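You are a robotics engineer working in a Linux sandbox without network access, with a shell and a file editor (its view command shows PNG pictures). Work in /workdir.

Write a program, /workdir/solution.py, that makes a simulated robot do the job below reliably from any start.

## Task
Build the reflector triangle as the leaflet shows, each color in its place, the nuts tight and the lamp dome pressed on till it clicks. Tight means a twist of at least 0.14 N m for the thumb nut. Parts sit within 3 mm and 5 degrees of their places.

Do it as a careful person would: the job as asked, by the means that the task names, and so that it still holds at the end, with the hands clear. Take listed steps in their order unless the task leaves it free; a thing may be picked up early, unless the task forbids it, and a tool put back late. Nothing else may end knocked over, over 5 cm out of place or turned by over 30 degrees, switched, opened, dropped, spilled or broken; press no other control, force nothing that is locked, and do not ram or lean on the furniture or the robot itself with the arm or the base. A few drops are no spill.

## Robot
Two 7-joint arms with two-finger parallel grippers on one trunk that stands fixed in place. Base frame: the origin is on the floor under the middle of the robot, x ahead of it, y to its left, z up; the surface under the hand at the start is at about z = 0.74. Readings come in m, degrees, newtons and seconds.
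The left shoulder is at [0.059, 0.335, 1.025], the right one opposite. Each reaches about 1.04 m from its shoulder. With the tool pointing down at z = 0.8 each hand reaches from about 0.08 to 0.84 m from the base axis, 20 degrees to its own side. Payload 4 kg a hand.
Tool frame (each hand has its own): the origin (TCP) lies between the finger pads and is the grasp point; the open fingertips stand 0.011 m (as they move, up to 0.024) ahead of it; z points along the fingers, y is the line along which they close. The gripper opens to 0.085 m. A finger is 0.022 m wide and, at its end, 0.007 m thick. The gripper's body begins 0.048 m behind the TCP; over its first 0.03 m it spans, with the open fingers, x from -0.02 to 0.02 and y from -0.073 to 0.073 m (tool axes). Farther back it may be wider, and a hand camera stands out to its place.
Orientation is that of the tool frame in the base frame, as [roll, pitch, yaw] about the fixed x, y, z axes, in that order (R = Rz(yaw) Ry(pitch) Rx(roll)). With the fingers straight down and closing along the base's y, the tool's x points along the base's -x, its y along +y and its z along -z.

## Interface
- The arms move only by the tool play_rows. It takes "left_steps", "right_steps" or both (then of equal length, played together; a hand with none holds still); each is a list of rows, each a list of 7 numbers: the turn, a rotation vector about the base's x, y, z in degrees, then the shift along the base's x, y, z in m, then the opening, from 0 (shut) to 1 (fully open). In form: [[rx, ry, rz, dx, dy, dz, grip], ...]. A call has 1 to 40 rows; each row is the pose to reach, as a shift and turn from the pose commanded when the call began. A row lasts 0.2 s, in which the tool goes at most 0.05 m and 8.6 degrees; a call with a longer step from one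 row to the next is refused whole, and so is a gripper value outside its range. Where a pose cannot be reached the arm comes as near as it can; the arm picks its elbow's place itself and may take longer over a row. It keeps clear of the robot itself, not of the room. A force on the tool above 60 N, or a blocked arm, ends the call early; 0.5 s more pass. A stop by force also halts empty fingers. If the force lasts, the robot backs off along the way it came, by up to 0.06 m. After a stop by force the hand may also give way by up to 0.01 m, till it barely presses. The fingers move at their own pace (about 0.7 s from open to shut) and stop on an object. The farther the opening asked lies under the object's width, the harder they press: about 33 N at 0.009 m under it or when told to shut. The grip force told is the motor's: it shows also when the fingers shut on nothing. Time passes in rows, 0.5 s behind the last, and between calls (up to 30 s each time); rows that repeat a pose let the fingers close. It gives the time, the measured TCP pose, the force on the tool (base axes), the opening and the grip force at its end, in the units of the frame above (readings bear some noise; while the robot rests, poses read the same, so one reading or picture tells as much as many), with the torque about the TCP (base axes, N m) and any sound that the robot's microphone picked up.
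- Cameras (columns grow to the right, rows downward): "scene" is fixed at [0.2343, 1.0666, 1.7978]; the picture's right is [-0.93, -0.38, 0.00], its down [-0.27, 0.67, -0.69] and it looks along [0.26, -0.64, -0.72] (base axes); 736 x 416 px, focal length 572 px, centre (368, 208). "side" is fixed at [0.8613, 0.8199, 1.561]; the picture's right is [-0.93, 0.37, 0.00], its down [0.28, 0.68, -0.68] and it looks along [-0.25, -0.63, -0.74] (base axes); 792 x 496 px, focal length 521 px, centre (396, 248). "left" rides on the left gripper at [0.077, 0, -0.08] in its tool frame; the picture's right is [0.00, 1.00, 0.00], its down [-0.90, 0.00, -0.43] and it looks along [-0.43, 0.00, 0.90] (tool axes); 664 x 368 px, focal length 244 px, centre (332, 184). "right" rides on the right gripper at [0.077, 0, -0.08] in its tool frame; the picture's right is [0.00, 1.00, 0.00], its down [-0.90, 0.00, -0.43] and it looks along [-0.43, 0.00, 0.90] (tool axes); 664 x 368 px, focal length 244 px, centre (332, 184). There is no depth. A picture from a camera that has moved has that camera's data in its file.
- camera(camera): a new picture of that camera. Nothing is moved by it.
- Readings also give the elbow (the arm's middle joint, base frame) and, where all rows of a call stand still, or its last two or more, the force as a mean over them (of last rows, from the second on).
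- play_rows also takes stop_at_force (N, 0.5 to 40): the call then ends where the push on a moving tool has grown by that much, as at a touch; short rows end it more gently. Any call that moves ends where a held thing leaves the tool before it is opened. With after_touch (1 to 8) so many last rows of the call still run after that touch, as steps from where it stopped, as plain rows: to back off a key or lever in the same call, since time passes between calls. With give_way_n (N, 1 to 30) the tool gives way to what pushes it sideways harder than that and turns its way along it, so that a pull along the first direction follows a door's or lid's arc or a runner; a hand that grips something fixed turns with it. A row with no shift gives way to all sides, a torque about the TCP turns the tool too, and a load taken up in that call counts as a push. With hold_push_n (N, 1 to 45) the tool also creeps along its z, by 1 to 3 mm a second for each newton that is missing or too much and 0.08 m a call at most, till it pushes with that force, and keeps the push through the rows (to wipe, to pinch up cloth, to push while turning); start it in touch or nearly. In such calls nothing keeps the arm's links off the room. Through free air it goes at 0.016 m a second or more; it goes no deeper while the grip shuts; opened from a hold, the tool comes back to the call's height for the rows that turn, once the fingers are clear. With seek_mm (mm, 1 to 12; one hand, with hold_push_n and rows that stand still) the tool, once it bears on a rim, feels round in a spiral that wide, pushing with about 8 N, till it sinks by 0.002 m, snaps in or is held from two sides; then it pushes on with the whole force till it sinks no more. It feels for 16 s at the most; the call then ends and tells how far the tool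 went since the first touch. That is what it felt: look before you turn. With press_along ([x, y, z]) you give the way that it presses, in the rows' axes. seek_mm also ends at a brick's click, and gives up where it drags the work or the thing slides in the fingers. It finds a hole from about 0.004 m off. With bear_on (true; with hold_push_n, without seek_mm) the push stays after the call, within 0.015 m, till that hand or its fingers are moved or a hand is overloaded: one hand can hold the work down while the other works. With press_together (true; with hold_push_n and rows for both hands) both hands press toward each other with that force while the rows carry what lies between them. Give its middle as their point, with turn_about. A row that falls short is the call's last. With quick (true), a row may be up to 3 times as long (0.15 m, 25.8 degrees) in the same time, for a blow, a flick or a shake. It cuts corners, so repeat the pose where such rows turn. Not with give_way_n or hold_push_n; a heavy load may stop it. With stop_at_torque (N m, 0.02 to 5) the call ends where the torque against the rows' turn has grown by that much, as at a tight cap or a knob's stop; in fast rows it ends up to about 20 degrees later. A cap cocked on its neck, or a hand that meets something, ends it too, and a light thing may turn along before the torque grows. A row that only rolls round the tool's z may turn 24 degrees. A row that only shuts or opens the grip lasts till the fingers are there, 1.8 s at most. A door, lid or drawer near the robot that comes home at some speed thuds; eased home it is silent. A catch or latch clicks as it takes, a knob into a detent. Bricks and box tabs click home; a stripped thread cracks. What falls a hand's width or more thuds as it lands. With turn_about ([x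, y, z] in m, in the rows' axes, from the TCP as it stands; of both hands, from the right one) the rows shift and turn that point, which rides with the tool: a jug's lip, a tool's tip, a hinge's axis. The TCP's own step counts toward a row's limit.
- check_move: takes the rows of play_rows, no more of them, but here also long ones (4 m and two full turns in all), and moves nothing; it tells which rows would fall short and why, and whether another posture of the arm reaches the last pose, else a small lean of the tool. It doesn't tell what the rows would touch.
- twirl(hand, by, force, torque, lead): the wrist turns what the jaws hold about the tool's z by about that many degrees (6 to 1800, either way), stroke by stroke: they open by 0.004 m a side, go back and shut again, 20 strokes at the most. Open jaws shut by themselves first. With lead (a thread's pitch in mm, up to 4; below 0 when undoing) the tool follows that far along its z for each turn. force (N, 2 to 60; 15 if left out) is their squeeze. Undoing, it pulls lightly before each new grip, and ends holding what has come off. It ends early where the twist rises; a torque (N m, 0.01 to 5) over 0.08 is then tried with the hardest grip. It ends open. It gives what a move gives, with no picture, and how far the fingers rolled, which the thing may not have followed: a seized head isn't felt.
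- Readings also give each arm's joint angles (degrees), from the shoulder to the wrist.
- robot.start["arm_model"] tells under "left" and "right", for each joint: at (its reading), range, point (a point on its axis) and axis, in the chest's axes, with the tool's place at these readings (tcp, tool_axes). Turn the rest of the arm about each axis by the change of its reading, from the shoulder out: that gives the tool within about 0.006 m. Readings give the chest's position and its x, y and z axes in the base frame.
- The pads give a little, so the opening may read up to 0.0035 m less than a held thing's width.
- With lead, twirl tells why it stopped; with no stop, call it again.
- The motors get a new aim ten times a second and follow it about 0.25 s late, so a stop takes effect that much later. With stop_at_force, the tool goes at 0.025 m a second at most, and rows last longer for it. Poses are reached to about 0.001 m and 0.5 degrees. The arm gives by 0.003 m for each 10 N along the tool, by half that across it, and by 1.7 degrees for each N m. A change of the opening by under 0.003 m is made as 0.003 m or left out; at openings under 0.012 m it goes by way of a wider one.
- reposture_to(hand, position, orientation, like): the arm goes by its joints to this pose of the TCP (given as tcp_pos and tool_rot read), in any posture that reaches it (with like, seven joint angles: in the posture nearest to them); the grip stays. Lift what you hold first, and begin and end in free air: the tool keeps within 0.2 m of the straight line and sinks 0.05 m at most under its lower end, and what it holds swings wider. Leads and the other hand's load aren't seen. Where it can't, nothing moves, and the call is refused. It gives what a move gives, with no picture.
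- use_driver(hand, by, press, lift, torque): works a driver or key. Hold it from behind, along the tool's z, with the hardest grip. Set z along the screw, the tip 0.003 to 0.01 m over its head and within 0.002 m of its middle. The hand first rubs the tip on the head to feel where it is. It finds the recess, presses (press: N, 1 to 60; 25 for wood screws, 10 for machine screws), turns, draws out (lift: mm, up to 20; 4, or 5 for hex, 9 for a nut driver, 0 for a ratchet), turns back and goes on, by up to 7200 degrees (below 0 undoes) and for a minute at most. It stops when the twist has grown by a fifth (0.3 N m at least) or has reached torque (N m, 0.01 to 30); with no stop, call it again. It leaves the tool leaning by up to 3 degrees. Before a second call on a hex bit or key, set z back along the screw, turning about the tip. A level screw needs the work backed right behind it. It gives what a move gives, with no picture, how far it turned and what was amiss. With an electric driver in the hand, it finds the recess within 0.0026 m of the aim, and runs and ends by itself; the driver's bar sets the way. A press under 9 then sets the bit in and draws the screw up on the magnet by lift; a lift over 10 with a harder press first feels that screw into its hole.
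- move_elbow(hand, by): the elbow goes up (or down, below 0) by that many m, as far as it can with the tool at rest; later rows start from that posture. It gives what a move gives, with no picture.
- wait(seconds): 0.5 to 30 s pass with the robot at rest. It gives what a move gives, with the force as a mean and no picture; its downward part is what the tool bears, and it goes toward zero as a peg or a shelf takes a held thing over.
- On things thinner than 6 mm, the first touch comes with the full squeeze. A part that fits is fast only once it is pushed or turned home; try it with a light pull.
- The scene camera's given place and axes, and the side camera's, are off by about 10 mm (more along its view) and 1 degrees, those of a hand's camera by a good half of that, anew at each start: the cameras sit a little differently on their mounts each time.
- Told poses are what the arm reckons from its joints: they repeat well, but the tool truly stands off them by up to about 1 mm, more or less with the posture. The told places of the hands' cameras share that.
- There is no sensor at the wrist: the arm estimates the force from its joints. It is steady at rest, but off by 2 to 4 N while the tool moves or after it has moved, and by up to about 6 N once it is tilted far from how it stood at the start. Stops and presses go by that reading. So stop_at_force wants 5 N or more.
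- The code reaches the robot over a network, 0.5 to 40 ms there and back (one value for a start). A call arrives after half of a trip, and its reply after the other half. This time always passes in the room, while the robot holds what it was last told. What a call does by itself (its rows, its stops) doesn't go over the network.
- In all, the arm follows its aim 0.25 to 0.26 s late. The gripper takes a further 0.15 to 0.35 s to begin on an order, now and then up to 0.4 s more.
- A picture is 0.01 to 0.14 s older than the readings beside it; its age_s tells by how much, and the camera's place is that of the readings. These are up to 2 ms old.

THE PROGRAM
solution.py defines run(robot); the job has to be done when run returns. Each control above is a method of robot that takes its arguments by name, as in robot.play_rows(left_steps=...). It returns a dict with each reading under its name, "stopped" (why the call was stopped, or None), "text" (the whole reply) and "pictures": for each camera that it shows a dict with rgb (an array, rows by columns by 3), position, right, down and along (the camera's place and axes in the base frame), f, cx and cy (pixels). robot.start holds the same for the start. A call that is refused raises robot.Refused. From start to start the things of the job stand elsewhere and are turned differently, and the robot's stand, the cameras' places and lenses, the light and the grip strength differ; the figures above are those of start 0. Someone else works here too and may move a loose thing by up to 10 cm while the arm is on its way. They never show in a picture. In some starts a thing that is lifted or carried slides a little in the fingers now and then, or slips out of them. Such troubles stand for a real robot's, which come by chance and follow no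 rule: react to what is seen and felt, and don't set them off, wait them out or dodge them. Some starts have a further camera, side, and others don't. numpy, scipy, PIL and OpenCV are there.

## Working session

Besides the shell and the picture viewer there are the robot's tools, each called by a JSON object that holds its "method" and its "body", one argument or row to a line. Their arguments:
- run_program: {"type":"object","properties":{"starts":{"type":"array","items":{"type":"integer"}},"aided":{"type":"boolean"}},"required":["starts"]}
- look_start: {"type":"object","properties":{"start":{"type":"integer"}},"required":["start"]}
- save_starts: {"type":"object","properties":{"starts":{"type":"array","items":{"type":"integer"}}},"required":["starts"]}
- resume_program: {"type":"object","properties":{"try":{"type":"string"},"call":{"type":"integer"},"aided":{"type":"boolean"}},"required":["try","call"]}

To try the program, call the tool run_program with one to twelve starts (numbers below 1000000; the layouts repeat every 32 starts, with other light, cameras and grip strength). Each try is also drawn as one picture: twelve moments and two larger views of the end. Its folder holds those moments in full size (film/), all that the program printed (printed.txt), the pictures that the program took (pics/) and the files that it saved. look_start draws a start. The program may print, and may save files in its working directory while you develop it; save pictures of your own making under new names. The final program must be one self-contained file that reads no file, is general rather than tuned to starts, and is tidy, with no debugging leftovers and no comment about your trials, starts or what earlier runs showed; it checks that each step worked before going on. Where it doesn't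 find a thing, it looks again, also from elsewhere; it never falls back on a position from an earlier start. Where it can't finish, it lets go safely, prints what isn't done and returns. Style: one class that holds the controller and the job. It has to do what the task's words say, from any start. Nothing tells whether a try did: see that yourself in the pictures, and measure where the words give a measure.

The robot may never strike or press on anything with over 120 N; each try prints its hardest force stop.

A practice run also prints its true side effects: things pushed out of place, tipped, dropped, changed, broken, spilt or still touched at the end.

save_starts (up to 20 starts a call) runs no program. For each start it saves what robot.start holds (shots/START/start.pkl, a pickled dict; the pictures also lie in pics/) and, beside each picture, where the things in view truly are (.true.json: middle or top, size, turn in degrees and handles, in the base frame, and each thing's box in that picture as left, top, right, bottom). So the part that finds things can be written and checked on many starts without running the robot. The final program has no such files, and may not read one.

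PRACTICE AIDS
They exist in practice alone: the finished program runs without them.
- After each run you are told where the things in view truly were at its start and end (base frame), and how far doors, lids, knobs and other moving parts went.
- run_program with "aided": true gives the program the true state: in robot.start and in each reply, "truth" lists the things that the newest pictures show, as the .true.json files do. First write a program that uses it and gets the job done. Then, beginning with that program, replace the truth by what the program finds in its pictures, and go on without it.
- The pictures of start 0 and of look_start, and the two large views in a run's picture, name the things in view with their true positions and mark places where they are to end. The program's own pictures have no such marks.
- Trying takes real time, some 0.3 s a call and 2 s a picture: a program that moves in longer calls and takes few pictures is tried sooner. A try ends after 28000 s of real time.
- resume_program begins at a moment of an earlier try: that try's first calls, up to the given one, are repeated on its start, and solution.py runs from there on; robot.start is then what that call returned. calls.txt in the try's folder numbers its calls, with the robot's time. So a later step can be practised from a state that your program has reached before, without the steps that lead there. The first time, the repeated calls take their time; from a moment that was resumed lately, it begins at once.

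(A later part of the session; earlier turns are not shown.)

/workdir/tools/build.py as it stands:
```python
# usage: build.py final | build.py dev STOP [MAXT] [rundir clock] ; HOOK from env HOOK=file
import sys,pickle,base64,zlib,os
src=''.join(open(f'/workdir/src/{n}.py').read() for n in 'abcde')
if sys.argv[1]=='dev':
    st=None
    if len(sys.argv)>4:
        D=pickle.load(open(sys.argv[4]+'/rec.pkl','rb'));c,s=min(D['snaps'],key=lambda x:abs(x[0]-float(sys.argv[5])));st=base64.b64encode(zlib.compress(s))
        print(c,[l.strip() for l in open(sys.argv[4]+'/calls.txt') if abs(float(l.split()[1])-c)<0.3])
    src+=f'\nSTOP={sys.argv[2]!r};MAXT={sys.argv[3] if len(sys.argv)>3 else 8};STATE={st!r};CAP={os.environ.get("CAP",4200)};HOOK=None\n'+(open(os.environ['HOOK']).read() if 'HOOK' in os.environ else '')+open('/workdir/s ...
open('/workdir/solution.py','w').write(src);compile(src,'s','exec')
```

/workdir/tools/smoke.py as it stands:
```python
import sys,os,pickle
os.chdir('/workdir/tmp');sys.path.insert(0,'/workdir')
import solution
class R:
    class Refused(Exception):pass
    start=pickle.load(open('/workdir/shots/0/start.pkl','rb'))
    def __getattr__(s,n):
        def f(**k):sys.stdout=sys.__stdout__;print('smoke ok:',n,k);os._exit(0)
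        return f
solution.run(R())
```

```bash
cd /workdir && cat src/c.py src/d.py
```

```text
# ---------------------------------------------------------------- finding round parts

def spread_axes():
    """Directions all round, the first one up and the last one down."""
    rings = [(0, 1), (12, 6), (24, 12), (40, 12), (60, 16), (80, 20), (95, 20), (115, 18), (135, 12), (158, 8), (180, 1)]
    return np.array([turn(slant * heading(360.0 * i / count)) @ UP for slant, count in rings for i in range(count)])


ALL_AXES = spread_axes()
POSTURES = [[UP], [-UP], [turn(slant * heading(45.0 * i + slant / 2)) @ UP for slant in (45, 90, 135) for i in range(8)]]


def middle(part):
    return part.origin + part.axes[:, 2] * PARTS[part.kind].height / 2


def posed(kind, centre, axis):
    return thing(kind, centre - axis * PARTS[kind].height / 2, swing(UP, unit(axis + [1e-6, 0, 0])))


def scan(view, kind, centres, axes, span, stride=2):
    """Slides a part, in each of many poses, up to `span` pixels over the picture. Returns for each pose
    its best score, from -1 to 1, and the pixel at which its centre then lies."""
    centres, axes = np.broadcast_arrays(np.atleast_2d(centres), np.atleast_2d(axes))
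    layers = part_outlines(view, kind, centres - axes * PARTS[kind].height / 2, axes, 24)
    edge_count = sum(layer.edge_shown.sum(1, keepdims=True) for layer in layers)
    inner_count = sum(layer.inner_shown.sum(1, keepdims=True) for layer in layers)
    probes = []
    for layer in layers:
        direction = np.round(np.arctan2(layer.normals[..., 1], layer.normals[..., 0]) * EDGE_DIRECTIONS / np.pi)
        colour = np.full(direction.shape, EDGE_DIRECTIONS + COLOURS.index(layer.colour))
        probes += [(layer.pixels, direction % EDGE_DIRECTIONS, 0.5 * layer.edge_shown / edge_count),
                   (layer.inner, colour, 0.35 * layer.inner_shown / inner_count),
                   (layer.pixels + 2.5 * layer.normals, colour, -0.15 * layer.edge_shown / edge_count)]
    pixels, maps, weights = (np.concatenate(column, 1) for column in zip(*probes))
    pixels, (_, height, width) = np.int32(np.round(pixels)), view.evidence.shape
    steps = np.arange(-span, span + 1, stride, dtype=np.int32)[:, None]
    columns = np.clip(pixels[:, None, :, 0] + steps, 0, width - 1)
    rows = (np.clip(pixels[:, None, :, 1] + steps, 0, height - 1) + np.int32(maps)[:, None] * height) * width
    values = view.evidence.take(columns[:, :, None] + rows[:, None]).reshape(len(axes), len(steps) ** 2, -1)
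    scores = (values @ np.float32(weights)[..., None])[..., 0]
    return scores.max(1), project(view, centres) + grid(steps[:, 0], steps[:, 0]).reshape(-1, 2)[scores.argmax(1)]


def score(views, part):
    return np.mean([scan(view, part.kind, middle(part), part.axes[:, 2], 2, 1)[0] for view in views])


def on_level(view, pixels, z):
    ray = rays(view, pixels)
    return view.position + ray * (z - view.position[2]) / np.minimum(ray[..., 2:], -0.05)


def detect(view, ground, allowed, astray):
    """All round parts in a picture, roughly. `ground` gives the height under a point and `allowed` whether
    parts are looked for there. The kind that has gone astray is looked for in every posture."""
    height, width = view.free.shape
    spots = on_level(view, grid(np.arange(12, width, 24), np.arange(12, height, 24)).reshape(-1, 2), 0.758)
    spots = spots[in_sight(view, spots) & allowed(spots) & (norm(spots - view.position) < 0.5)]
    candidates = []
    for kind in PARTS if len(spots) else ():
        for axes in POSTURES[:3 if kind == astray else 2 if kind in ("white", "flasher") else 1]:
            scores, pixels = map(np.array, zip(*(scan(view, kind, spots, axis, 12) for axis in axes)))
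            scores, pixels = scores.max(0), pixels[scores.argmax(0), np.arange(len(spots))]
            for best in np.argsort(-scores)[:min(24, (scores > 0).sum())]:
                centre = on_level(view, pixels[best], 0.758)
                z = ground(centre) + PARTS[kind].height / 2
                turned, places = scan(view, kind, on_level(view, pixels[best], z), ALL_AXES, 8)
                likely = np.r_[0, np.argsort(-turned)[:8]]
                turned, places = scan(view, kind, on_level(view, places[likely], z), ALL_AXES[likely], 2, 1)
                pick = (turned - 0.08 * (1 - ALL_AXES[likely, 2]) ** 0.3).argmax()
                part = posed(kind, on_level(view, places[pick], z), ALL_AXES[likely[pick]])
                part.score = turned[pick]
                candidates.append(part)
    parts = []
    for part in sorted(candidates, key=lambda part: -part.score):
        if part.score > 0.25 and allowed(middle(part)) and not any(overlap(part, other) for other in parts):
            parts.append(part)
    return parts


def overlap(a, b):
    gap = at_height(middle(a) - middle(b), 0)
    return norm(gap) < 0.035 and norm(gap) <= 0.35 * sum(np.ptp(surface(part) @ unit(gap)) for part in (a, b))


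def darkness(view, part):
    """From -1 to 1, how dark the picture is where the part should be."""
    return sample(colour_map(view, "dark"), project(view, 0.7 * surface(part) + 0.3 * middle(part))[None]).mean()


def lowest(kind, axis):
    """The height of a part's lowest point over its foot."""
    radii, heights = PARTS[kind].profile.T
    return (heights * axis[2] - radii * norm(axis[:2])).min()


def measure(views, part, ground):
    """The exact pose of a part from two or more pictures, however it lies."""
    scans = [scan(view, part.kind, middle(part), ALL_AXES, 22) for view in views]
    options = []
    for index in [0, -1, *np.argsort(-sum(scores for scores, _ in scans))[:10]]:
        sights = [unit(rays(view, pixels[index])) for view, (_, pixels) in zip(views, scans)]
        across = [np.eye(3) - np.outer(sight, sight) for sight in sights]
        centre = np.linalg.solve(sum(across) + 0.003 * np.eye(3),
                                 sum(a @ view.position for a, view in zip(across, views)) + 0.003 * middle(part))
        guess = posed(part.kind, centre, ALL_AXES[index])
        level = len(options) < 2
        found = fit(views, guess, (3, 3, 3, 0, 0, 0) if level else (3, 3, 3, 10, 10, 10))
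        under = ground(surface(found))
        gap = found.origin[2] + lowest(part.kind, found.axes[:, 2]) - (ground(middle(found)) if level else under.min())
        found.score = score(views, found) - 20 * max(-gap - 0.003, 0)
        resting = level and abs(gap) < 0.003
        if resting:
            sight = unit(middle(found) - views[-1].position)
            found.origin = found.origin - 0.9 * gap * sight * sight[2]
        unpropped = not level and abs(tilt(found) - 90) > 55 and np.ptp(under) < 0.002
        bonus = 0.05 * resting + 0.03 * (level and index == 0) - 0.15 * unpropped
        options.append((found.score + 0.3 * found.support + bonus, found))
    return max(options, key=lambda option: option[0])[1]


# ---------------------------------------------------------------- the controller and the job

SIDE = {"left": 1, "right": -1}
OTHER = {"left": "right", "right": "left"}
# Where on the pads a part may be held, the best first: along x, towards the tips, and the opening to spare (mm).
PAD_SPOTS = [(0, 0, 14), (0, 0, 7), (0, 3, 7), (5, 2, 10), (-5, 2, 10), (8.5, 3, 10), (-8.5, 3, 10), (0, 6, 7)]
STROKE, THREAD = 172, 2190
TOPPLED = 65
SURVEY = {"left": [(0.45, 0.5), (0.72, 0.48), (0.73, 0.15), (0.58, 0.0), (0.42, 0.1)],
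          "right": [(0.58, -0.08), (0.76, -0.12), (0.72, -0.36), (0.55, -0.33), (0.4, -0.2)]}


class TriangleBuilder:
    """Drives both arms through the job, one hand at a time. A step that goes wrong raises RuntimeError;
    the robot then frees its hand, looks again and carries on from what it sees."""

    def __init__(self, robot):
        self.robot = robot
        self.now = robot.start
        chest, chest_axes = np.array(self.now["chest position"]), np.array(self.now["chest axes"])
        self.shoulder = {hand: chest + np.array([0.059, 0.335 * SIDE[hand], 0]) @ chest_axes for hand in SIDE}
        self.hand = "left"
        self.opening = dict.fromkeys(SIDE, FULL_OPENING)
        self.mount, self.white, self.postured = {}, {}, set()
        self.plate = self.face = self.face_home = self.board = self.table = self.leaflet = None
        self.level = 0.754
        self.slots = make_slots()
        self.loose = []
        self.held = self.steadied = self.astray = None
        self.clicked = self.upset = False
        self.failures = 0

    # ------------------------------------------------------------ moving

    def pose(self):
        axes = Rotation.from_euler("xyz", self.now[self.hand + "_tool_rot"], degrees=True).as_matrix()
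        return np.array(self.now[self.hand + "_tcp_pos"]), axes

    def width(self):
        return self.now[self.hand + "_opening"]

    def wrist_twist(self, hand):
        return 180 - SIDE[hand] * self.now[hand + "_joint angles"][6]

    def twist(self, hand, position, axes, near=180.0):
        """The hand's turn about its own axis; 0 and 360, with the camera towards the shoulder, are its limits."""
        upright = swing(axes[:, 2], -UP) @ axes
        twist = bearing(-upright[:, 0]) - bearing(position - self.shoulder[hand])
        return near + (twist - near + 180) % 360 - 180

    def reaches(self, hand, position, axes):
        """Whether the arm, with its elbow up, takes this pose with every joint well inside its range."""
        arm = position - WRIST * axes[:, 2] - self.shoulder[hand]
        length = norm(arm)
        if not 0.27 < norm(arm[:2]) <= length < 0.718 or SIDE[hand] * bearing(arm) < -68:
            return False
        along = (length ** 2 + FOREARM ** 2 - UPPER_ARM ** 2) / (2 * length * FOREARM)
        forearm = along * unit(arm) + np.sqrt(1 - along ** 2) * unit(np.cross(arm, np.cross(arm, UP)))
        twist = bearing(-forearm @ axes) % 360
        swivel = angle(unit(np.cross(forearm, axes[:, 2])), unit(np.cross(UP, arm)))
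        return (norm(arm[:2]) - FOREARM * norm(forearm[:2]) > 0.07 and 18 < angle(forearm, axes[:, 2]) < 106
                and swivel < 105 and 22 < twist < 338 and abs(twist - self.twist(hand, position, axes)) < 90)

    def row(self, turned=(0, 0, 0), shift=(0, 0, 0)):
        return [*map(float, turned), *map(float, shift), float(self.opening[self.hand] / FULL_OPENING)]

    def note(self, reply):
        self.now = reply
        sounds = reply["text"].partition("heard:")[2]
        self.clicked |= "snap" in sounds or "click" in sounds

    def wait(self):
        self.note(self.robot.wait(seconds=0.5))

    def play(self, rows, **options):
        """Plays the rows. Returns whether they ended at a force that was asked for."""
        self.note(self.robot.play_rows(**{self.hand + "_steps": rows}, **options))
        stopped = self.now["stopped"]
        if stopped and "asked" not in self.now["text"]:
            raise RuntimeError(f"the {self.hand} arm stopped: {stopped}")
        return bool(stopped)

    def go(self, *poses):
        """Moves through the poses in straight lines, turning the way round that the wrist allows."""
        def state(position, axes, near=180.0):
            yaw = self.twist(self.hand, position, axes, near) + bearing(position - self.shoulder[self.hand])
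            return np.r_[position, turn_vector(swing(-UP, axes[:, 2])), yaw]

        states = [state(*self.pose(), self.wrist_twist(self.hand))]
        for pose in poses:
            change = state(*pose) - states[-1]
            count = int(max(norm(change[:3]) / (0.025 if self.held else 0.04), norm(change[3:]) / 7.5)) + 1
            states += list(np.linspace(states[-1], state(*pose), count + 1)[1:])
        path = [(s[:3], turn(s[3:6]) @ tool_axes(s[6])) for s in states]
        for first in range(0, len(path) - 1, 22):
            position, axes = path[first]
            self.play([self.row(turn_vector(a @ axes.T), p - position) for p, a in path[first + 1:first + 23]])
        position, axes = self.pose()
        if norm(position - path[-1][0]) > 0.008 or norm(turn_vector(axes @ path[-1][1].T)) > 4:
            raise RuntimeError(f"the {self.hand} arm fell short of its aim")

    def shift(self, by, step=0.015, **options):
        count = min(int(norm(by) / step) + 1, 40)
        return self.play([self.row(shift=by * (i + 1) / count) for i in range(count)], **options)

    def creep(self, by, force=7):
        """A slow shift. Returns whether it ended early at a touch."""
        return self.shift(by, 0.003, stop_at_force=force)

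    def steer(self, point, aim, within):
        """Brings a point that rides with the tool over its aim, making up for the joints' friction."""
        for _ in range(4):
            position, axes = self.pose()
            miss = aim - position - axes @ point
            if norm(miss[:2]) < within and abs(miss[2]) < MM or self.creep(miss, 8):
                return

    def roll(self, degrees):
        count = int(abs(degrees) / 23.6) + 1
        self.play([self.row(UP * degrees * (i + 1) / count) for i in range(count)])

    def grip(self, opening):
        self.opening[self.hand] = min(opening, FULL_OPENING)
        self.play([self.row()])

    def release(self):
        """Opens a little and backs away."""
        if self.held and self.held.kind == "face":
            self.face = self.in_hand()
            self.face.origin[2] = min(self.face.origin[2], self.level + 0.025)
        self.held = None
        self.grip(self.width() + 0.008)
        self.shift(-0.02 * self.pose()[1][:, 2])
        self.rise()

    def clear_height(self, axes=None):
        """The height of the TCP from which the hand and what it holds pass over everything."""
        leaning = norm((self.pose()[1] if axes is None else axes)[:2, 2])
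        hanging = norm(self.held.origin) + 0.004 * (self.held.kind == "face") if self.held else 0.025
        return self.level + 0.04 + 0.025 * leaning ** 3 + hanging

    def rise(self):
        missing = self.clear_height() - self.pose()[0][2]
        if missing > 0.004:
            self.shift(UP * missing)

    def travel(self, position, axes):
        """Goes to a pose by a way that is over the parts and clear of the leaflet."""
        self.rise()
        start, over = self.pose(), at_height(position, max(position[2], self.clear_height(axes)))
        way = []
        if self.leaflet is not None and norm(start[0] - over) + norm(start[1][:, 0] - axes[:, 0]) / 10 > 0.03:
            for p, a in (start, (over, axes)):
                limit = self.leaflet[0] + (p[2] - self.leaflet[2]) * LEAFLET_SLOPE[0] - 0.08
                way += [(np.r_[limit, p[1:]], a)] if p[0] > limit else []
        self.go(*way, (over, axes), (position, axes))

    def park(self):
        self.mend_posture()
        self.travel(self.shoulder[self.hand] + [0.38, 0.16 * SIDE[self.hand], -0.08], tool_axes(100.0 * SIDE[self.hand]))

    def mend_posture(self):
        """Takes an arm that has wound itself up, or has not worked yet, to the posture with its elbow up."""
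        joints = np.array(self.now[self.hand + "_joint angles"])
        if self.hand in self.postured:
            if min(joints[[1, 5]]) > 0 and max(abs(joints[[0, 2, 4]])) < 120:
                return
            self.shift(UP * 0.1)
        self.postured.add(self.hand)
        self.note(self.robot.reposture_to(hand=self.hand, position=(self.shoulder[self.hand] + [0.42, 0, 0]).tolist(),
                                          orientation=[180, 0, -100 * SIDE[self.hand]],
                                          like=[0, 20, 0, 90, 0, 70, 100]))

    def use(self, hand):
        if hand != self.hand:
            self.park()
            self.hand = hand
        self.mend_posture()

    # ------------------------------------------------------------ what lies where

    def is_covered(self):
        return any(slot.filled for slot in self.slots if slot.kind == "face")

    def place(self, slot):
        return thing(slot.kind, self.plate.origin + self.plate.axes @ slot.offset, self.plate.axes)

    def fitted(self):
        return [self.place(slot) for slot in self.slots if slot.filled]

    def plates(self):
        return [self.plate] + ([self.face] if self.face else [])

    def in_hand(self):
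        position, axes = self.pose()
        return thing(self.held.kind, position + axes @ self.held.origin, axes @ self.held.axes)

    def hold(self, body):
        position, axes = self.pose()
        self.held = thing(body.kind, (body.origin - position) @ axes, axes.T @ body.axes)

    def ground(self, points):
        """The height of the table, board, plate or leaflet under each point."""
        on_board = ((points >= self.board[0]) & (points <= self.board[1]))[..., :2].all(-1)
        heights = [self.board[0, 2] - BOARD_THICKNESS * ~on_board,
                   (beyond(self.plate, points) < 0) * (self.level + (FACE_HEIGHT if self.is_covered() else MM))]
        if self.face:
            over = dot(points - self.face.origin, self.face.axes[:, 2])
            heights.append((beyond(self.face, points) < 0) * (points[..., 2] - over))
        behind = points - self.leaflet
        rise = np.minimum((behind[..., 0] + 0.002) * LEAFLET_SLOPE[2] / LEAFLET_SLOPE[0], 0.26)
        return np.max(heights + [(abs(behind[..., 1]) < LEAFLET_HALF[1]) * (self.leaflet[2] + rise)], axis=0)

    def obstacles(self, but=None):
        """Points on the edges of everything that a hand has to keep off."""
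        bodies = self.plates() + self.fitted() + [part for part in self.loose if part.score > 0.35 and part is not but]
        corners = box_corners(self.board[None])[0, [0, 2, 6, 4, 0]]
        edges = [np.linspace(a, b, int(norm(b - a) / 0.004)) for a, b in [*zip(corners, corners[1:]), *(self.board[1] + RAILS)]]
        edges += [self.leaflet + side * LEAFLET_HALF + np.linspace(0 * UP, 0.3 * LEAFLET_SLOPE, 70) for side in (-1, 1)]
        return np.vstack([surface(body) for body in bodies] + edges)

    def room(self, position, axes, opening, points):
        """The least distance from the hand to the points; 0 if it would touch them or the ground."""
        boxes = hand_boxes(opening)
        corners = position + box_corners(boxes) @ axes.T
        if (corners[..., 2] - self.ground(corners)).min() < MM:
            return 0.0
        local = (points[norm(points - position - 0.08 * -axes[:, 2]) < 0.16] - position) @ axes
        gaps = abs(local[:, None] - boxes.mean(1)) - np.ptp(boxes, axis=1) / 2
        return norm(np.maximum(gaps, 0)).min(initial=0.1)

    # ------------------------------------------------------------ looking

    def look(self):
        self.wait()
        picture = self.robot.camera(camera=self.hand)["pictures"][self.hand]
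        view = make_view(picture, self.mount.get(self.hand, np.zeros(7)))
        position, axes = self.pose()
        for corners in box_corners(gripper_boxes(self.width())):
            hide(view, position + corners @ axes.T)
        if self.hand not in self.white:
            self.white[self.hand] = table_white(view)
        add_evidence(view, self.white[self.hand])
        return view

    def look_at(self, point, offset, like):
        """Takes a picture with the point at this offset in the tool frame, from the free and reachable
        orientation that is nearest to `like`."""
        outward = heading(bearing(point - self.shoulder[self.hand]) - 90)
        options = [like] + [turn(lean * outward) @ tool_axes(yaw) for yaw in range(0, 360, 15) for lean in range(0, 50, 7)]
        points = None if self.board is None else self.obstacles()
        for axes in sorted(options, key=lambda axes: -np.trace(axes @ like.T)):
            position = point - axes @ offset
            if (position[2] > point[2] + 0.05 and self.reaches(self.hand, position, axes)
                    and (points is None or self.room(position - 0.015 * UP, axes, FULL_OPENING, points) > 0.004)):
                self.travel(position, axes)
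                return self.look()
        raise RuntimeError(f"the {self.hand} camera cannot get to {point.round(2)}")

    def look_down(self, x, y, distance=0.3):
        point = np.array([x, y, self.level])
        twist = np.clip(self.wrist_twist(self.hand), 30, 330) if distance < 0.25 else 30 * SIDE[self.hand]
        return self.look_at(point, CAMERA + distance * unit(np.array([-0.2, 0, 1])),
                            tool_axes(bearing(point - self.shoulder[self.hand]) + twist))

    def calibrate(self, hand):
        """Finds the back plate and, from views all round it, how the hand's camera sits on its mount."""
        self.use(hand)
        x, y = ((0.58, 0.2), (0.55, 0.0), (0.55, 0.35))[self.failures % 3]
        view = self.look_down(x, y - 0.15 * (hand == "right"), 0.34)
        plate = fit([view], search_plate([view], "back", self.level), (20, 20, 20, 2, 2, 5), (8, 4, 2))
        if plate.support < 0.5:
            raise RuntimeError(f"the {hand} camera does not see the back plate")
        plate = thing("back", plate.origin, turn(UP * bearing(plate.axes[:, 0])))
        outward = bearing(plate.origin - self.shoulder[hand])
        views = [view] + [self.look_at(plate.origin, [0.035, sideways, 0.13], tool_axes(outward + twist * SIDE[hand], lean))
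                          for twist, lean, sideways in ((40, 25, 0.0), (90, 0, 0.04), (140, -30, -0.04),
                                                        (200, 0, 0.0), (230, -35, 0.04), (290, 15, -0.04))]
        mount, plate, agreement = calibrate_mount(views, plate)
        if agreement < 0.5:
            raise RuntimeError(f"the {hand} camera's views of the back plate disagree")
        self.mount[hand], self.plate, self.level = mount, plate, plate.origin[2]

    def track_plate(self, view, wide=False):
        """Finds the back plate, or the face plate on it, afresh. Returns whether it was found."""
        kind, lift = ("fitted face", FACE_HEIGHT) if self.is_covered() else ("back", 0.0)
        guess = thing(kind, at_height(self.plate.origin, self.level + lift), turn(UP * bearing(self.plate.axes[:, 0])))
        if wide:
            guess = fit([view], search_plate([view], kind, self.level + lift), (8, 8, 1, 0, 0, 4), (8, 4))
            thirds = round(bearing(self.plate.axes[:, 0] @ guess.axes) / 120)
            guess.axes = guess.axes @ turn(UP * 120 * thirds)
        view = SimpleNamespace(**{**vars(view), "free": view.free.copy()})
        for part in self.fitted() + ([self.in_hand()] if self.held else []):
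            if part.kind in PARTS:
                hide(view, surface(part))
        found = fit([view], guess, (4, 4, 0.6, 0.2, 0.2, 2), (9, 4, 2, 1.5))
        if found.support > 0.5:
            self.plate = thing("back", found.origin - lift * found.axes[:, 2], found.axes)
        return found.support > 0.5

    def follow_plate(self, view):
        if not self.track_plate(view):
            raise RuntimeError("the triangle is not where it was")
        return view

    def find_plate(self):
        for distance, wide in ((0.22, False), (0.36, True)):
            view = self.look_down(*self.plate.origin[:2], distance)
            if self.track_plate(view, wide):
                return view
        raise RuntimeError("the back plate is not to be seen")

    def update(self, view):
        """Brings the list of loose parts in line with a picture. Their scores say how sure each one is."""
        def allowed(points):
            behind = (points[..., 0] > self.leaflet[0]) & (abs(points[..., 1] - self.leaflet[1]) < LEAFLET_HALF[1])
            return ~behind & ((points > [0.25, self.table[0], 0]) & (points < [0.92, self.table[1], 2])).all(-1)

        wanted = {slot.kind for slot in self.slots if not slot.filled}
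        astray = self.astray if self.astray in wanted else None
        found = detect(view, self.ground, allowed, astray)
        self.loose = [part for part in self.loose if norm(part.origin - view.position) > 0.25
                      or not in_sight(view, surface(part)).all() or any(overlap(part, other) for other in found)]
        known = self.fitted() + ([self.in_hand()] if self.held else [])
        for part in found:
            if {part.kind, astray} <= set(SEAT_COLOURS) and tilt(part) > 100:
                part.kind = astray  # From behind, all reflectors look alike.
            if beyond(self.plate, middle(part)) < 0 and not self.is_covered() and darkness(view, part) > 0.5:
                part.score -= 0.4  # Empty seats look much like parts.
            if self.face and beyond(self.face, middle(part)) < 0:
                part.score -= 0.4  # So do the face plate's holes and collar.
            rivals = [other for other in self.loose if overlap(part, other)]
            if (part.kind in wanted and part.score > 0.15
                    and all(other.score < part.score + (0.2 if other.kind == part.kind else 0.05) for other in rivals)
                    and all(norm(middle(part) - middle(body)) > 0.012 for body in known if body.kind in PARTS)):
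                part.score = max(other.score for other in rivals + [part] if other.kind == part.kind)
                self.loose = [other for other in self.loose if not overlap(part, other)] + [part]

    def survey(self):
        """Looks over the whole table; after a failure, from other places than before."""
        views = []
        aside = 0.04 * heading(100.0 * self.failures)[:2] * (self.failures > 0)
        for hand in (self.hand, OTHER[self.hand]):
            self.use(hand)
            self.opening[hand] = FULL_OPENING
            views += [self.look_down(*(spot + aside)) for spot in SURVEY[hand]]
        if not self.is_covered():
            face = fit(views, search_plate(views, "face", self.level + 0.006), (6, 6, 6, 4, 4, 4), (6, 3, 2, 1.5))
            self.face = face if face.support > 0.3 else self.face
            if not self.face:
                raise RuntimeError("the face plate is not to be seen")
            self.face_home = self.face_home or self.face
        if self.board is None:
            self.board = find_board(views, self.plate)
            self.table, self.leaflet = find_table(views, self.board), find_leaflet(views, self.board)
        for view in views:
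            self.update(view)
```

```bash
cd /workdir && sed -n 1,260p src/e.py
```

```text
    # ------------------------------------------------------------ choosing how to hold a part

    def best_pose(self, hand, frame, lean, offset, opening, points, twist):
        """Of the tool poses round a frame's axis that have its origin at `offset`, the one with most room and
        the least turn from this twist of the wrist. None if there is none."""
        options = []
        for yaw in range(0, 360, 10):
            axes = frame.axes @ tool_axes(yaw, lean)
            position = frame.origin - axes @ offset
            room = self.reaches(hand, position, axes) and min(self.room(position, axes, width, points)
                                                              for width in (opening, opening - 0.012))
            if room > 0.7 * MM:
                merit = (60 * min(room / MM, 6) - abs(self.twist(hand, position, axes) - twist)
                         - 300 * axes[2, 2] - 600 * abs(axes[2, 1]))
                options.append((merit, (position, axes)))
        return max(options, key=lambda option: option[0])[1] if options else None

    def grasp_for(self, part, slots, points):
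        """A grasp of the part and, if that hand can bring it there as it holds it, a slot and the pose at it.
        A part that lies on its side or top is taken so that putting it down turns it as far as can be."""
        shape, fallback = PARTS[part.kind], None
        if tilt(part) < TOPPLED:
            choices = [[0, -10, -20, 10, 20, -35, 35], [-45, 45, -55, -65, -75]]
        else:
            choices = sorted(([side * (tilt(part) - less)] for less in (45, 38, 25, 0, -20, -40) for side in (-1, 1)),
                             key=lambda leans: abs(leans[0] - np.clip(leans[0], *LEAN_LIMITS)) // 5)
        for leans, (aside, higher, spare) in product(choices, MM * np.array(PAD_SPOTS)):
            for hand, lean in product((self.hand, OTHER[self.hand]), leans):
                direct = abs(lean) <= 20 and abs(aside) < 0.006
                opening = (shape.width if direct else max(shape.width, 2 * shape.radius)) + spare
                spot = [aside, 0, PADS + higher + direct * 0.008 * abs(heading(lean)[1])]
                offset = spot - shape.hold * tool_axes(0, lean)[2]
                pose = self.best_pose(hand, part, lean, offset, opening, points, self.wrist_twist(hand))
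                if not pose:
                    continue
                grasp = SimpleNamespace(hand=hand, pose=pose, opening=opening, slot=None, end=None)
                fallback = fallback or grasp
                for slot in slots if direct else ():
                    end = self.best_pose(hand, self.place(slot), lean, offset, shape.width + 0.008, points,
                                         self.twist(hand, *pose))
                    if end:
                        grasp.slot, grasp.end = slot, end
                        return grasp
            if fallback:
                break
        return fallback

    def plan(self, part, slots):
        """The grasp to use. A part that is hemmed in is taken from above, whichever way there is room."""
        points = self.obstacles(part)
        grasp = self.grasp_for(part, slots, points) or self.grasp_for(posed(part.kind, middle(part), UP), [], points)
        if not grasp:
            raise RuntimeError(f"there is no room to grasp the {part.kind} part")
        return grasp

    # ------------------------------------------------------------ picking up and putting down

    def nearest_hand(self, point):
        distance = {hand: norm((point - self.shoulder[hand])[:2]) for hand in SIDE}
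        return "left" if distance["left"] < max(0.79, distance["right"]) else "right"

    def choose(self, kind, count):
        """The part of this kind to take next: a sure one, first any that lies on the back plate."""
        def likeliest():
            return sorted((part for part in self.loose if part.kind == kind), key=lambda part: -part.score)[:count]

        if not likeliest() or self.failures % 3 == 2 and likeliest()[0].score < 0.5:
            self.survey()
        parts = sorted(likeliest(), key=lambda part: (part.score < 0.3, beyond(self.plate, part.origin) > 0.02,
                                                      self.nearest_hand(part.origin) != self.hand))
        if not parts:
            raise RuntimeError(f"no {kind} part is to be seen")
        return parts[self.failures // 2 % len(parts)]

    def inspect(self, part):
        """Looks at a loose part from two sides. Returns the pictures, and the part as it really lies."""
        self.use(self.nearest_hand(part.origin))
        self.opening[self.hand] = 0.07
        twist = np.clip(self.wrist_twist(self.hand), 60, 300) + 50 * (self.failures % 3 - 1) * (self.failures > 1)
        like = tool_axes(bearing(part.origin - self.shoulder[self.hand]) + twist)
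        inward = np.sign(dot(like[:, 1], part.origin - self.shoulder[self.hand]))
        self.forget(part)
        views = [self.look_at(middle(part), [0.03, 0.06 * inward, 0.1], like)]
        self.update(views[0])
        near = [other for other in self.loose if other.kind == part.kind and norm(middle(other) - middle(part)) < 0.04]
        part = max(near, key=lambda other: other.score, default=part)
        views.append(self.look_at(middle(part), [0.01, -0.025 * inward, 0.085], self.pose()[1]))
        return views, self.confirm(views, part)

    def forget(self, part):
        self.loose = [other for other in self.loose if other is not part]

    def confirm(self, views, part):
        self.forget(part)
        found = measure(views, part, self.ground)
        scores = [score([view], found) for view in views]
        if found.score + found.support < 0.92 or scores[-1] < 0.15 or np.ptp(scores) > 0.55:
            raise RuntimeError(f"the {part.kind} part is not where it was seen")
        if any(norm(body.origin - found.origin) < 0.008 for body in self.fitted() if body.kind == found.kind):
            raise RuntimeError(f"that {part.kind} part is fitted already")
        self.loose = [other for other in self.loose if not overlap(found, other)] + [found]
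        return found

    def pick_up(self, part, slots):
        """Takes a loose part, after a last look from just over it. Returns the grasp that it is held with."""
        views, part = self.inspect(part)
        for _ in range(3):
            grasp, planned = self.plan(part, slots), part
            position, axes = grasp.pose
            self.use(grasp.hand)
            self.opening[self.hand] = grasp.opening
            self.travel(position - 0.03 * axes[:, 2], axes)
            if tilt(part) < TOPPLED:  # A hand that is to turn a part over looks along the table and sees little.
                views.append(self.look())
                part = self.confirm(views, part)
            moved = middle(part) - middle(planned)
            if norm(moved) < 0.002 and angle(part.axes[:, 2], planned.axes[:, 2]) < 6:
                break
        else:
            raise RuntimeError(f"it is not clear how the {part.kind} part lies")
        shape = PARTS[part.kind]
        widths = [shape.width] if grasp.slot else [shape.height, shape.width, 2 * shape.radius]
        self.close_on(part, (position + moved, axes), grasp.opening, *widths)
        return grasp

    def close_on(self, body, pose, opening, *widths):
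        """From just over a body: goes to the pose, grips, checks the width between the pads and lifts."""
        position, axes = pose
        if norm(turn_vector(self.pose()[1] @ axes.T)) > 1.5 or opening != self.opening[self.hand]:
            self.opening[self.hand] = opening
            self.go((position - 0.03 * axes[:, 2], axes))
        self.shift(position - self.pose()[0], 0.005, stop_at_force=10)
        if norm(position - self.pose()[0]) > 0.004:
            raise RuntimeError(f"the fingers met something on their way to the {body.kind} part")
        self.grip(0.0)
        if not min(widths) - 0.003 < self.width() < max(widths) + 0.003:
            raise RuntimeError(f"the fingers did not close on the {body.kind} part")
        self.forget(body)
        self.hold(body)
        self.held.origin[1] = 0.0
        self.held.axes = swing(self.held.axes[:, 2], unit(self.held.axes[:, 2] * [1, 0, 1])) @ self.held.axes
        self.rise()

    def clear_spots(self, points, enough):
        """Free spots, the handiest for the left hand first; `enough` is the space wished for round them."""
        spots = grid(np.arange(self.board[0, 0] - 0.08, self.board[1, 0], 0.015),
                     np.arange(self.table[0] + 0.12, self.board[1, 1], 0.015), [self.level]).reshape(-1, 3)
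        spots[:, 2] = self.ground(spots)
        space = cKDTree(points[:, :2]).query(spots[:, :2])[0]
        cost = norm(spots - self.pose()[0]) + norm(spots - self.plate.origin) - 8 * np.minimum(space, enough)
        cost += 0.3 * (spots[:, 2] < self.board[0, 2]) + 3 * (abs(norm((spots - self.shoulder["left"])[:, :2]) - 0.55) > 0.2)
        usable = (space > 0.04) & (spots[:, 2] <= self.board[0, 2])
        return spots[usable][np.argsort(cost[usable])]

    def put_down(self):
        """Sets the held part on a clear spot, as upright as the wrist allows. One that cannot be turned far
        enough to right itself is left upside down, with room for a better grasp."""
        def fall(lean):
            up = tool_axes(0, lean)[2]
            return max((surface(self.held) @ up).min() - (box_corners(hand_boxes(self.width())) @ up).min() + 0.0015, 0)

        kind, axis, opening = self.held.kind, self.held.axes[:, 2], self.width() + 0.026
        gripped = bearing(-axis[[2, 0]])
        lean = np.clip(gripped, *LEAN_LIMITS)
        enough = 0.05 if abs(gripped) < 40 else 0.07
        if abs(gripped - lean) > 68:
            lean, enough = np.clip(gripped - 180 * np.sign(gripped), *LEAN_LIMITS), 0.11
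        lean = min(lean * np.linspace(1, 0.87, 14), key=fall)
        axis = tool_axes(0, lean) @ axis
        height = axis[2] * PARTS[kind].height / 2 - lowest(kind, axis) + fall(lean)
        on_rim = 40 < angle(axis, UP) < 85 and not fall(lean)
        points = self.obstacles()
        if on_rim:
            points = np.vstack([points, points + 0.015 * UP])
        for spot in self.clear_spots(points, enough):
            pose = self.best_pose(self.hand, thing(kind, spot + UP * height), lean, middle(self.held), opening,
                                  points, self.wrist_twist(self.hand))
            if pose:
                break
        else:
            raise RuntimeError(f"there is no room to put the {kind} part down")
        self.travel(pose[0] + 0.012 * UP, pose[1])
        self.creep(-UP * (0.012 if fall(lean) or on_rim else 0.016))
        if on_rim:  # Drawn along with its rim pressed down, the part turns upright between the pads.
            back = -unit(at_height(axis, 0))
            self.play([self.row(shift=back * 0.002 * max(i, 0)) for i in range(-3, 10)], hold_push_n=16, press_along=[0, 0, -1])
        part = self.in_hand()
        part.score, self.held = 1.0, None
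        self.loose.append(part)
        self.grip(opening - 0.008)
        self.release()

    # ------------------------------------------------------------ fitting

    def line_up_part(self):
        """Sees, in one picture, how the held part sits in the fingers and where the plate is."""
        view, expected = self.look(), self.in_hand()
        options = []
        for slide in (0, -3, 4, 8):
            guess = thing(expected.kind, expected.origin + self.pose()[1][:, 2] * slide * MM, expected.axes)
            found = fit([view], guess, (1.2, 1.2, 3, 4, 4, 4) if slide else (1.5, 1.5, 1.5, 1.5, 1.5, 1.5), (3, 2, 1.5, 1.5))
            doubt = bool(slide) * (0.25 if found.kind == "dome" else 0.12)  # One can see through the dome's edge.
            options.append((found.support + 0.5 * score([view], found) - doubt, found))
        found = max(options, key=lambda option: option[0])[1]
        if found.support < 0.4 or tilt(found) > 7:
            raise RuntimeError(f"the {found.kind} part has slid in the fingers")
        self.hold(found)
        self.follow_plate(view)

    def feel_in(self, slot, tries):
        """Lowers the held part and returns whether it went into its slot. Where it lands on the rim, the next
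        try goes to the spot that is then the likeliest; the hand camera is least sure along its line of sight."""
        place = self.place(slot).origin + MM * UP
        offsets = grid(np.arange(-4, 4.1, 0.25) * MM, np.arange(-4, 4.1, 0.25) * MM, [0.0])[:, :, 0]
        axes = self.pose()[1]
        belief = (1 + (offsets @ axes[:, 0] / 0.0017) ** 2 + (offsets @ axes[:, 1] / 0.0012) ** 2) ** -3
        rims = []
        for _ in range(tries):
            best = ndimage.gaussian_filter(belief, 2.5 * slot.play / MM).argmax()
            height = max(rims + [slot.depth]) + 0.002
            if rims:
                self.shift(UP * (height - rims[-1]))
            self.steer(self.held.origin, place + offsets.reshape(-1, 3)[best] + UP * height, 0.4 * slot.play)
            for force in (6, 8, 10):
                self.creep(-UP * (height + 0.005), force)
                before, reached = height, self.in_hand().origin - place
                height = reached[2]
                if height < max(0.002, np.median(rims or [0]) - slot.depth + MM):
                    return True
                if abs(height - slot.depth) < 0.0012 or before - height < 0.0005 or slot.kind == "dome":
                    break
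            if abs(height - slot.depth) > (0.0025 if len(rims) > 2 else 0.006) and slot.kind != "face":
                break
            belief *= 1 - 0.9 * np.exp(-(norm((offsets - reached)[..., :2]) / slot.play) ** 4)
            rims.append(height)
        return False

    def insert(self, slot, line_up):
        """Puts the held part in its slot and lets go. It may slide in the fingers on the way down, so it is
        lined up afresh before any longer search."""
        for tries in (2, 10):
            line_up()
            if self.feel_in(slot, tries):
                return self.release()
            self.rise()
        raise RuntimeError(f"the {slot.kind} part does not go in")

    def is_seated(self, view, slot):
        found = fit([view], self.place(slot), (2, 2, 0.3, 0, 0, 0))
        return norm(found.origin - self.place(slot).origin) < 0.003 and score([view], found) > 0.1

    def fit_part(self, kind):
        slots = [slot for slot in self.slots if slot.kind == kind and not slot.filled]
        part = self.choose(kind, len(slots))
        slots.sort(key=lambda slot: norm(self.place(slot).origin - self.shoulder[self.nearest_hand(part.origin)]))
        grasp = self.pick_up(part, slots)
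        if not grasp.slot:
            return self.put_down()
        self.travel(at_height(grasp.end[0], self.clear_height()), grasp.end[1])
```

```bash
cd /workdir && sed -n 261,500p src/e.py; cat src/dev.py
```

```text
        self.insert(grasp.slot, self.line_up_part)
        view = self.follow_plate(self.look())
        if not self.is_seated(view, grasp.slot):
            raise RuntimeError(f"the {kind} part does not sit in its place")
        grasp.slot.filled = True

    def find_face(self, axes):
        """Measures the loose face plate from above. Returns the pose that grips its collar so that the tool
        has about these axes once the plate lies on the studs."""
        for offset, slack in (([0.04, 0, 0.17], 15), ([0.0, 0, 0.075], 3)):
            view = self.look_at(self.face.origin, offset, axes if slack > 3 else pose[1])
            guesses = [self.face] + [search_plate([view], "face", self.level + lift) for lift in (0.006, 0.025)]
            found = max((fit([view], guess, (slack, slack, slack, 4, 4, 4), (8, 5, 3, 2, 1.5)) for guess in guesses),
                        key=lambda face: face.support)
            if found.support < 0.5:
                self.survey()
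                raise RuntimeError("the face plate is not where it was seen")
            self.face = found
            grips = [found.axes @ turn(UP * third) @ self.plate.axes.T @ axes for third in (0, 120, 240)]
            poses = [(found.origin + found.axes[:, 2] * (COLLAR.hold + PADS), grip) for grip in grips]
            pose = min(poses, key=lambda pose: abs(self.twist(self.hand, *pose) - 180))
        return pose

    def face_is_in_the_way(self):
        return bool(self.face) and beyond(self.plate, surface(self.face)).min() < -0.015

    def line_up_face(self):
        found = fit([self.look()], self.in_hand(), (3, 3, 3, 3, 3, 3), (10, 5, 3, 2, 1.5))
        if found.support < 0.5 or tilt(found) > 8:
            raise RuntimeError("the face plate has slid in the fingers")
        self.hold(found)
        aim = self.plate.axes @ turn(UP * 120 * round(bearing(found.axes[:, 0] @ self.plate.axes) / 120))
        self.go((self.pose()[0], aim @ self.held.axes.T))

    def check_seats(self, axes):
        """Makes sure that every part is still in its seat, before the face plate covers them."""
        view = self.follow_plate(self.look_at(self.plate.origin, [-0.02, 0, 0.22], axes))
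        for slot in self.slots:
            if slot.filled and in_sight(view, surface(self.place(slot))).all():
                slot.filled = score([view], self.place(slot)) > 0
        if not all(slot.filled for slot in self.slots[:len(SEATS) + 1]):
            raise RuntimeError("a part has left its seat")
        self.travel(at_height(self.plate.origin, self.clear_height()), axes)
        self.follow_plate(self.look())

    def fit_face(self, slot):
        """Lays the face plate over the studs. If it has fallen on the triangle, it is taken off first."""
        self.use("left")
        self.opening["left"] = FULL_OPENING
        axes = tool_axes(bearing(self.plate.origin - self.shoulder["left"]) + 180)
        fallen = self.face_is_in_the_way()
        if not fallen:
            self.check_seats(axes)
        pose = self.find_face(axes)
        self.close_on(self.face, pose, 0.06, COLLAR.width)
        if fallen:
            return self.put_face_back()
        self.travel(at_height(self.plate.origin, self.clear_height()), axes)
        self.insert(slot, self.line_up_face)
        slot.filled, self.face = True, None

    def put_face_back(self):
        home, face = self.face_home, self.in_hand()
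        yaw = (bearing(home.axes[:, 0]) - bearing(face.axes[:, 0]) + 60) % 120 - 60
        axes = turn(UP * yaw) @ swing(face.axes[:, 2], UP) @ self.pose()[1]
        self.travel(at_height(home.origin - axes @ self.held.origin, self.clear_height()), axes)
        self.creep(-UP * 0.05)
        self.release()

    # ------------------------------------------------------------ fastening

    def steady(self):
        """Leaves the right hand pressing on the nearest corner, so that the nuts cannot turn the triangle."""
        self.use("right")
        self.find_plate()
        corner = min((part for part in self.fitted() if part.kind == "white"),
                     key=lambda part: norm(part.origin - self.shoulder["right"]))
        self.steadied = bearing(corner.origin - self.plate.origin) % 360
        axes = tool_axes(self.steadied + 196, 40)
        self.opening["right"] = 0.008
        position = corner.origin + UP * PARTS["white"].height - axes @ [0.011, 0, fingertip(0.008)]
        self.travel(position + 0.012 * UP, axes)
        if not self.creep(-UP * 0.02):
            raise RuntimeError("the right hand did not meet the triangle's corner")
        self.play([self.row()] * 5, hold_push_n=18, press_along=[0, 0, -1], bear_on=True)
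        self.hand = "left"

    def stop_steadying(self):
        if self.steadied is not None:
            if self.hand == "left":
                self.use("right")
            self.steadied = None
            self.use("left")

    def stroke(self, degrees):
        """Grips the nut, turns it, lets go and turns back. Returns the twist that letting go took off the wrist;
        unlike the reading itself, this difference is free of the joints' friction."""
        self.grip(0.0)
        if abs(self.width() - PARTS["nut"].width) > 0.003:
            raise RuntimeError("there is no nut between the fingers")
        self.roll(-degrees)
        loaded = self.now["left_torque"][2]
        self.grip(0.028)
        twist = loaded - self.now["left_torque"][2]
        self.roll(degrees)
        return twist

    def tighten(self, slot):
        """Runs a nut down the whole thread, with the camera turned away from the steadying hand. Then short
        strokes go on until the nut has clearly withstood the hardest grip."""
        if self.steadied is None:
            self.steady()
        yaw = min(bearing(self.place(slot).origin - self.shoulder["left"]) + 348, self.steadied + STROKE - 100)
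        self.opening["left"] = 0.028
        self.travel(at_height(self.place(slot).origin, self.clear_height()), tool_axes(yaw))
        view = self.follow_plate(self.look())
        stud = self.place(slot).origin
        if max(score([view], thing("nut", stud - UP * down)) for down in (0, 0.003, 0.006)) < 0.1:
            slot.filled, slot.turned = False, 0
            raise RuntimeError("a nut has left its stud")
        twists = []
        while len(twists) < 8:
            self.steer(0 * UP, at_height(stud, self.level + 0.0435), 0.8 * MM)
            degrees = np.clip(THREAD - slot.turned, 22, STROKE)
            twist = self.stroke(degrees)
            slot.turned += degrees
            if slot.turned > THREAD:
                twists.append(twist)
            slot.fast = len(twists) > 1 and np.mean(twists) > 0.03 + 0.14 / np.sqrt(len(twists))
            if slot.fast:
                return self.rise()
        raise RuntimeError("a nut does not get tight")

    def press_dome(self, slot):
        """Pushes straight down on the dome's top with shut fingers, harder and harder until it clicks.
        A dome that rides high on the collar is not forced, but left to be fitted again."""
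        self.use("left")
        top = thing("dome", self.place(slot).origin + UP * PARTS["dome"].height)
        pose = self.best_pose("left", top, 0, UP * (fingertip(0.006) + 0.012), 0.006, self.obstacles(), self.wrist_twist("left"))
        if not pose:
            raise RuntimeError("the dome is out of reach")
        self.shift(UP * max(pose[0][2] - self.pose()[0][2], 0))
        self.grip(0.0)
        self.travel(*pose)
        rest = np.array(self.now["left_ft_force"])
        self.creep(-UP * 0.02)
        for _ in range(18):
            push = self.now["left_ft_force"] - rest
            high = self.pose()[0][2] - pose[0][2] + 0.012
            if self.clicked or push[2] > (12 if high > 0.0025 else 50):
                break
            self.shift(at_height(0.12 * MM * push, -0.003), 0.002)
        self.shift(UP * (0.032 - high))
        if high > 0.0025 and not self.clicked:
            dome = thing("dome", self.place(slot).origin + UP * high)
            dome.score, slot.filled = 1.0, False
            self.loose.append(dome)
        slot.fast = self.clicked and self.is_seated(self.find_plate(), slot)
        if not slot.fast:
            raise RuntimeError("the dome has not clicked home")

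    # ------------------------------------------------------------ the whole job

    def let_go(self):
        """Frees the working hand. What it still holds is put down, if need be just where it is."""
        self.wait()
        if self.held and self.width() > 0.008:
            try:
                return self.put_face_back() if self.held.kind == "face" else self.put_down()
            except (RuntimeError, self.robot.Refused):
                self.creep(-UP * 0.08)
        self.release()

    def recover(self):
        spot = self.pose()[0]
        self.let_go()
        self.mend_posture()
        self.stop_steadying()
        self.upset = False
        self.astray = next((slot.kind for slot in self.slots if not slot.filled), None)
        if self.board is not None and not self.face_is_in_the_way():
            self.opening[self.hand] = FULL_OPENING
            self.update(self.look_down(*spot[:2], 0.2))
            self.update(self.find_plate())

    def next_step(self):
        """Does the next thing that the job needs. Returns False once there is none."""
        empty = [slot for slot in self.slots if not slot.filled]
        slack = [slot for slot in self.slots if not slot.fast]
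        if len(self.mount) < 2:
            self.calibrate("left" if "right" in self.mount else "right")
        elif self.board is None:
            self.survey()
        elif empty and empty[0].kind == "face":
            self.fit_face(empty[0])
        elif empty and empty[0].kind != "dome":
            self.fit_part(empty[0].kind)
        elif slack and slack[0].kind == "nut":
            self.tighten(slack[0])
        elif empty:
            self.stop_steadying()
            self.clicked = False
            self.fit_part("dome")
        elif slack:
            self.press_dome(slack[0])
        return bool(empty or slack)

    def build(self):
        for _ in range(120):
            try:
                if self.upset:
                    self.recover()
                if self.failures >= 12 or not self.next_step():
                    break
                self.failures = 0
            except (RuntimeError, self.robot.Refused) as trouble:
                print(f"Looking again: {trouble}.")
                self.failures += 1
                self.upset = True
        self.finish()

    def finish(self):
        """Takes the hands clear and tells what is not done."""
        for step in ([self.let_go] if self.upset else []) + [self.stop_steadying, self.park]:
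            try:
                step()
            except (RuntimeError, self.robot.Refused) as trouble:
                print(f"While clearing the hands: {trouble}.")
        undone = [f"{slot.kind} ({'not fast' if slot.filled else 'not fitted'})"
                  for slot in self.slots if not (slot.filled and slot.fast)]
        print("Not done: " + ", ".join(undone) + "." if undone else "The reflector triangle is built.")


def run(robot):
    TriangleBuilder(robot).build()


def run(robot):
    import sys,time,pickle,traceback,base64,zlib
    out=sys.stdout;sys.stdout=open('log.txt','w',buffering=1)
    np.set_printoptions(precision=4,suppress=True,linewidth=200)
    rec=[];snaps=[];t0=time.time();G=globals();troubles=[]
    def mm(v):return (np.array(v)*1000).round(1).tolist()
    def ds(p):return f'{p.kind}{p.origin.round(4).tolist()} t{tilt(p):.1f} sc{p.score:.2f} su{p.support:.2f}'
    of=G['fit']
    def lfit(views,body,slack,reaches=(3,2,1.5)):
        r=of(views,body,slack,reaches);c=sys._getframe(1).f_code.co_name
        if c=='line_up_part':rec[views[-1].n].setdefault('fits',[]).append(('check_hold',vars(body).copy(),vars(r).copy()))
        elif c!='measure':
            print(f'    fit[{c}] #{views[-1].n}',ds(r),'moved',mm(r.origin-body.origin),f'yaw {bearing(r.axes[:,0]):.2f}' if r.kind in PLATES else f'score {score(views,r):.2f} tool {mm((r.origin-body.origin)@b.pose()[1])}')
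            rec[views[-1].n].setdefault('fits',[]).append((c,vars(body).copy(),vars(r).copy()))
        return r
    G['fit']=lfit
    om=G['measure']
    def lmeasure(views,part,ground):
        r=om(views,part,ground);print(f'    measure #{views[-1].n}',ds(r),'moved',mm(r.origin-part.origin),[round(float(score([v],r)),2) for v in views])
        rec[views[-1].n].setdefault('fits',[]).append(('measure',vars(part).copy(),vars(r).copy()));return r
    G['measure']=lmeasure
    class D(TriangleBuilder):
        def look(s):
            v=super().look();v.n=len(rec);h=s.hand
            tag='/'.join(f.name for f in traceback.extract_stack()[-5:-1] if f.name not in('look_at','look_down','<listcomp>','next_step','build','run'))
            rec.append(dict(tag=tag,hand=h,told=v.told,centre=v.centre,pose=s.pose(),opening=s.width(),clock=s.now['clock'],held=s.held and vars(s.held).copy()))
            print(f'  look #{v.n}',tag,h,s.now['clock'],s.pose()[0],'q',np.round(s.now[h+'_joint angles']).astype(int).tolist());return v
        def note(s,r):
            super().note(r);t=r['text']
            if 'heard' in t:print('    HEARD',t.partition('heard')[2].split('\n')[0],r['clock'])
            if 'out of reach' in t or (r['stopped'] and 'as much as was' not in t):print('    TEXT',repr(r['stopped']),t[:300].replace('\n',' | '),s.pose()[0],r[s.hand+'_joint angles'])
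        def creep(s,by,force=7):
            r=super().creep(by,force);f=sys._getframe(1)
            if f.f_code.co_name=='feel_in':print('    probe',f.f_locals['slot'].kind,force,r,'at',mm(s.in_hand().origin-f.f_locals['place']),'tool',mm(((s.in_hand().origin-f.f_locals['place'])*[1,1,0])@s.pose()[1])[:2],'w',s.width(),s.now[s.hand+'_ft_force'])
            elif r:print('    touch in',f.f_code.co_name,s.pose()[0],s.now[s.hand+'_ft_force'])
            return r
        def shift(s,by,step=0.015,**o):
            r=super().shift(by,step,**o)
            if sys._getframe(1).f_code.co_name=='press_dome':print('    press',s.pose()[0],s.now['left_ft_force'])
            return r
        def plan(s,part,slots):
            g=super().plan(part,slots);print('    plan',g.hand,'lean %.0f twist %.0f'%(angle(-g.pose[1][:,2],part.axes[:,2]),s.twist(g.hand,*g.pose)),'open',round(g.opening,4),'h',mm((g.pose[0]-part.origin)[2]),g.slot and (mm(g.slot.offset),round(s.twist(g.hand,*g.end))));return g
        def line_up_part(s):
            a=s.held
            try:super().line_up_part()
            finally:print(f'    CHECK #{len(rec)-1}',a.kind,'tool',mm(s.held.origin-a.origin),f't{tilt(s.in_hand()):.1f}','su',[round(float(f[2]['support']),2) for f in rec[-1].get('fits',[]) if f[0]=='check_hold'])
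        def hold(s,body):
            super().hold(body);print('    hold',mm(s.held.origin),'w',s.width(),s.now[s.hand+'_grip_force'])
        def stroke(s,d):
            r=super().stroke(d);print('    stroke',d,round(r,3),s.now['clock']);return r
        def calibrate(s,h):
            super().calibrate(h);print('CAL',h,s.mount[h],ds(s.plate))
        def survey(s):
            super().survey();print('SURVEY',s.board.round(3).tolist(),s.leaflet,s.table)
            for p in sorted(s.loose,key=lambda p:(p.kind,-p.score)):print('    ',ds(p))
        def recover(s):
            print('RECOVER',s.now['clock'])
            try:super().recover()
            except (RuntimeError,robot.Refused) as e:troubles.append(f"{s.now['clock']:.0f}s R:{e}"[:90]);raise
        def next_step(s):
            empty=[x.kind for x in s.slots if not x.filled]
            print('STEP',s.now['clock'],f'real {time.time()-t0:.0f}',empty[:1],len(empty),'loose',' '.join(sorted(f'{p.kind[0]}{p.score*10:.0f}' for p in s.loose)))
            snaps.append((s.now['clock'],pickle.dumps({k:v for k,v in vars(s).items() if k not in('robot','now') and not callable(v)})));save()
            if empty[:1]==[STOP] or len(troubles)>MAXT or time.time()-t0>CAP or len(snaps)>90:return False
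            try:return super().next_step()
            except (RuntimeError,robot.Refused) as e:troubles.append(f"{s.now['clock']:.0f}s {e}"[:90]);raise
    def save():pickle.dump(dict(rec=rec,mount=b.mount,white=b.white,snaps=snaps),open('rec.pkl','wb'))
    b=D(robot)
    if STATE:vars(b).update(pickle.loads(zlib.decompress(base64.b64decode(STATE))))
    try:
        if HOOK:HOOK(b)
        b.build()
    except Exception: traceback.print_exc(file=sys.stdout);traceback.print_exc(file=out)
    save();print('filled',sum(x.filled for x in b.slots),'fast',sum(x.fast for x in b.slots)-14,'clock',b.now['clock'],f'real {time.time()-t0:.0f}',troubles,file=out)
```

```bash
cd /workdir && python3 tools/build.py final && python3 -u tools/smoke.py 2>&1 | tail -5; python3 -m pyflakes solution.py 2>&1 | head; grep -n "print(\|open(" solution.py; wc solution.py; rm -rf src_029; cp -r src src_029; df -h /workdir | tail -1
```

```text
smoke ok: reposture_to {'hand': 'left', 'position': [0.478666, 0.33502360000000003, 1.0248], 'orientation': [180, 0, -100], 'like': [0, 20, 0, 90, 0, 70, 100]}
python3.13: No module named pyflakes
1469:                print(f"Looking again: {trouble}.")
1480:                print(f"While clearing the hands: {trouble}.")
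1483:        print("Not done: " + ", ".join(undone) + "." if undone else "The reflector triangle is built.")
 1487  8991 75930 solution.py
/dev/vda        252G  5.3G   76G   7% /
```

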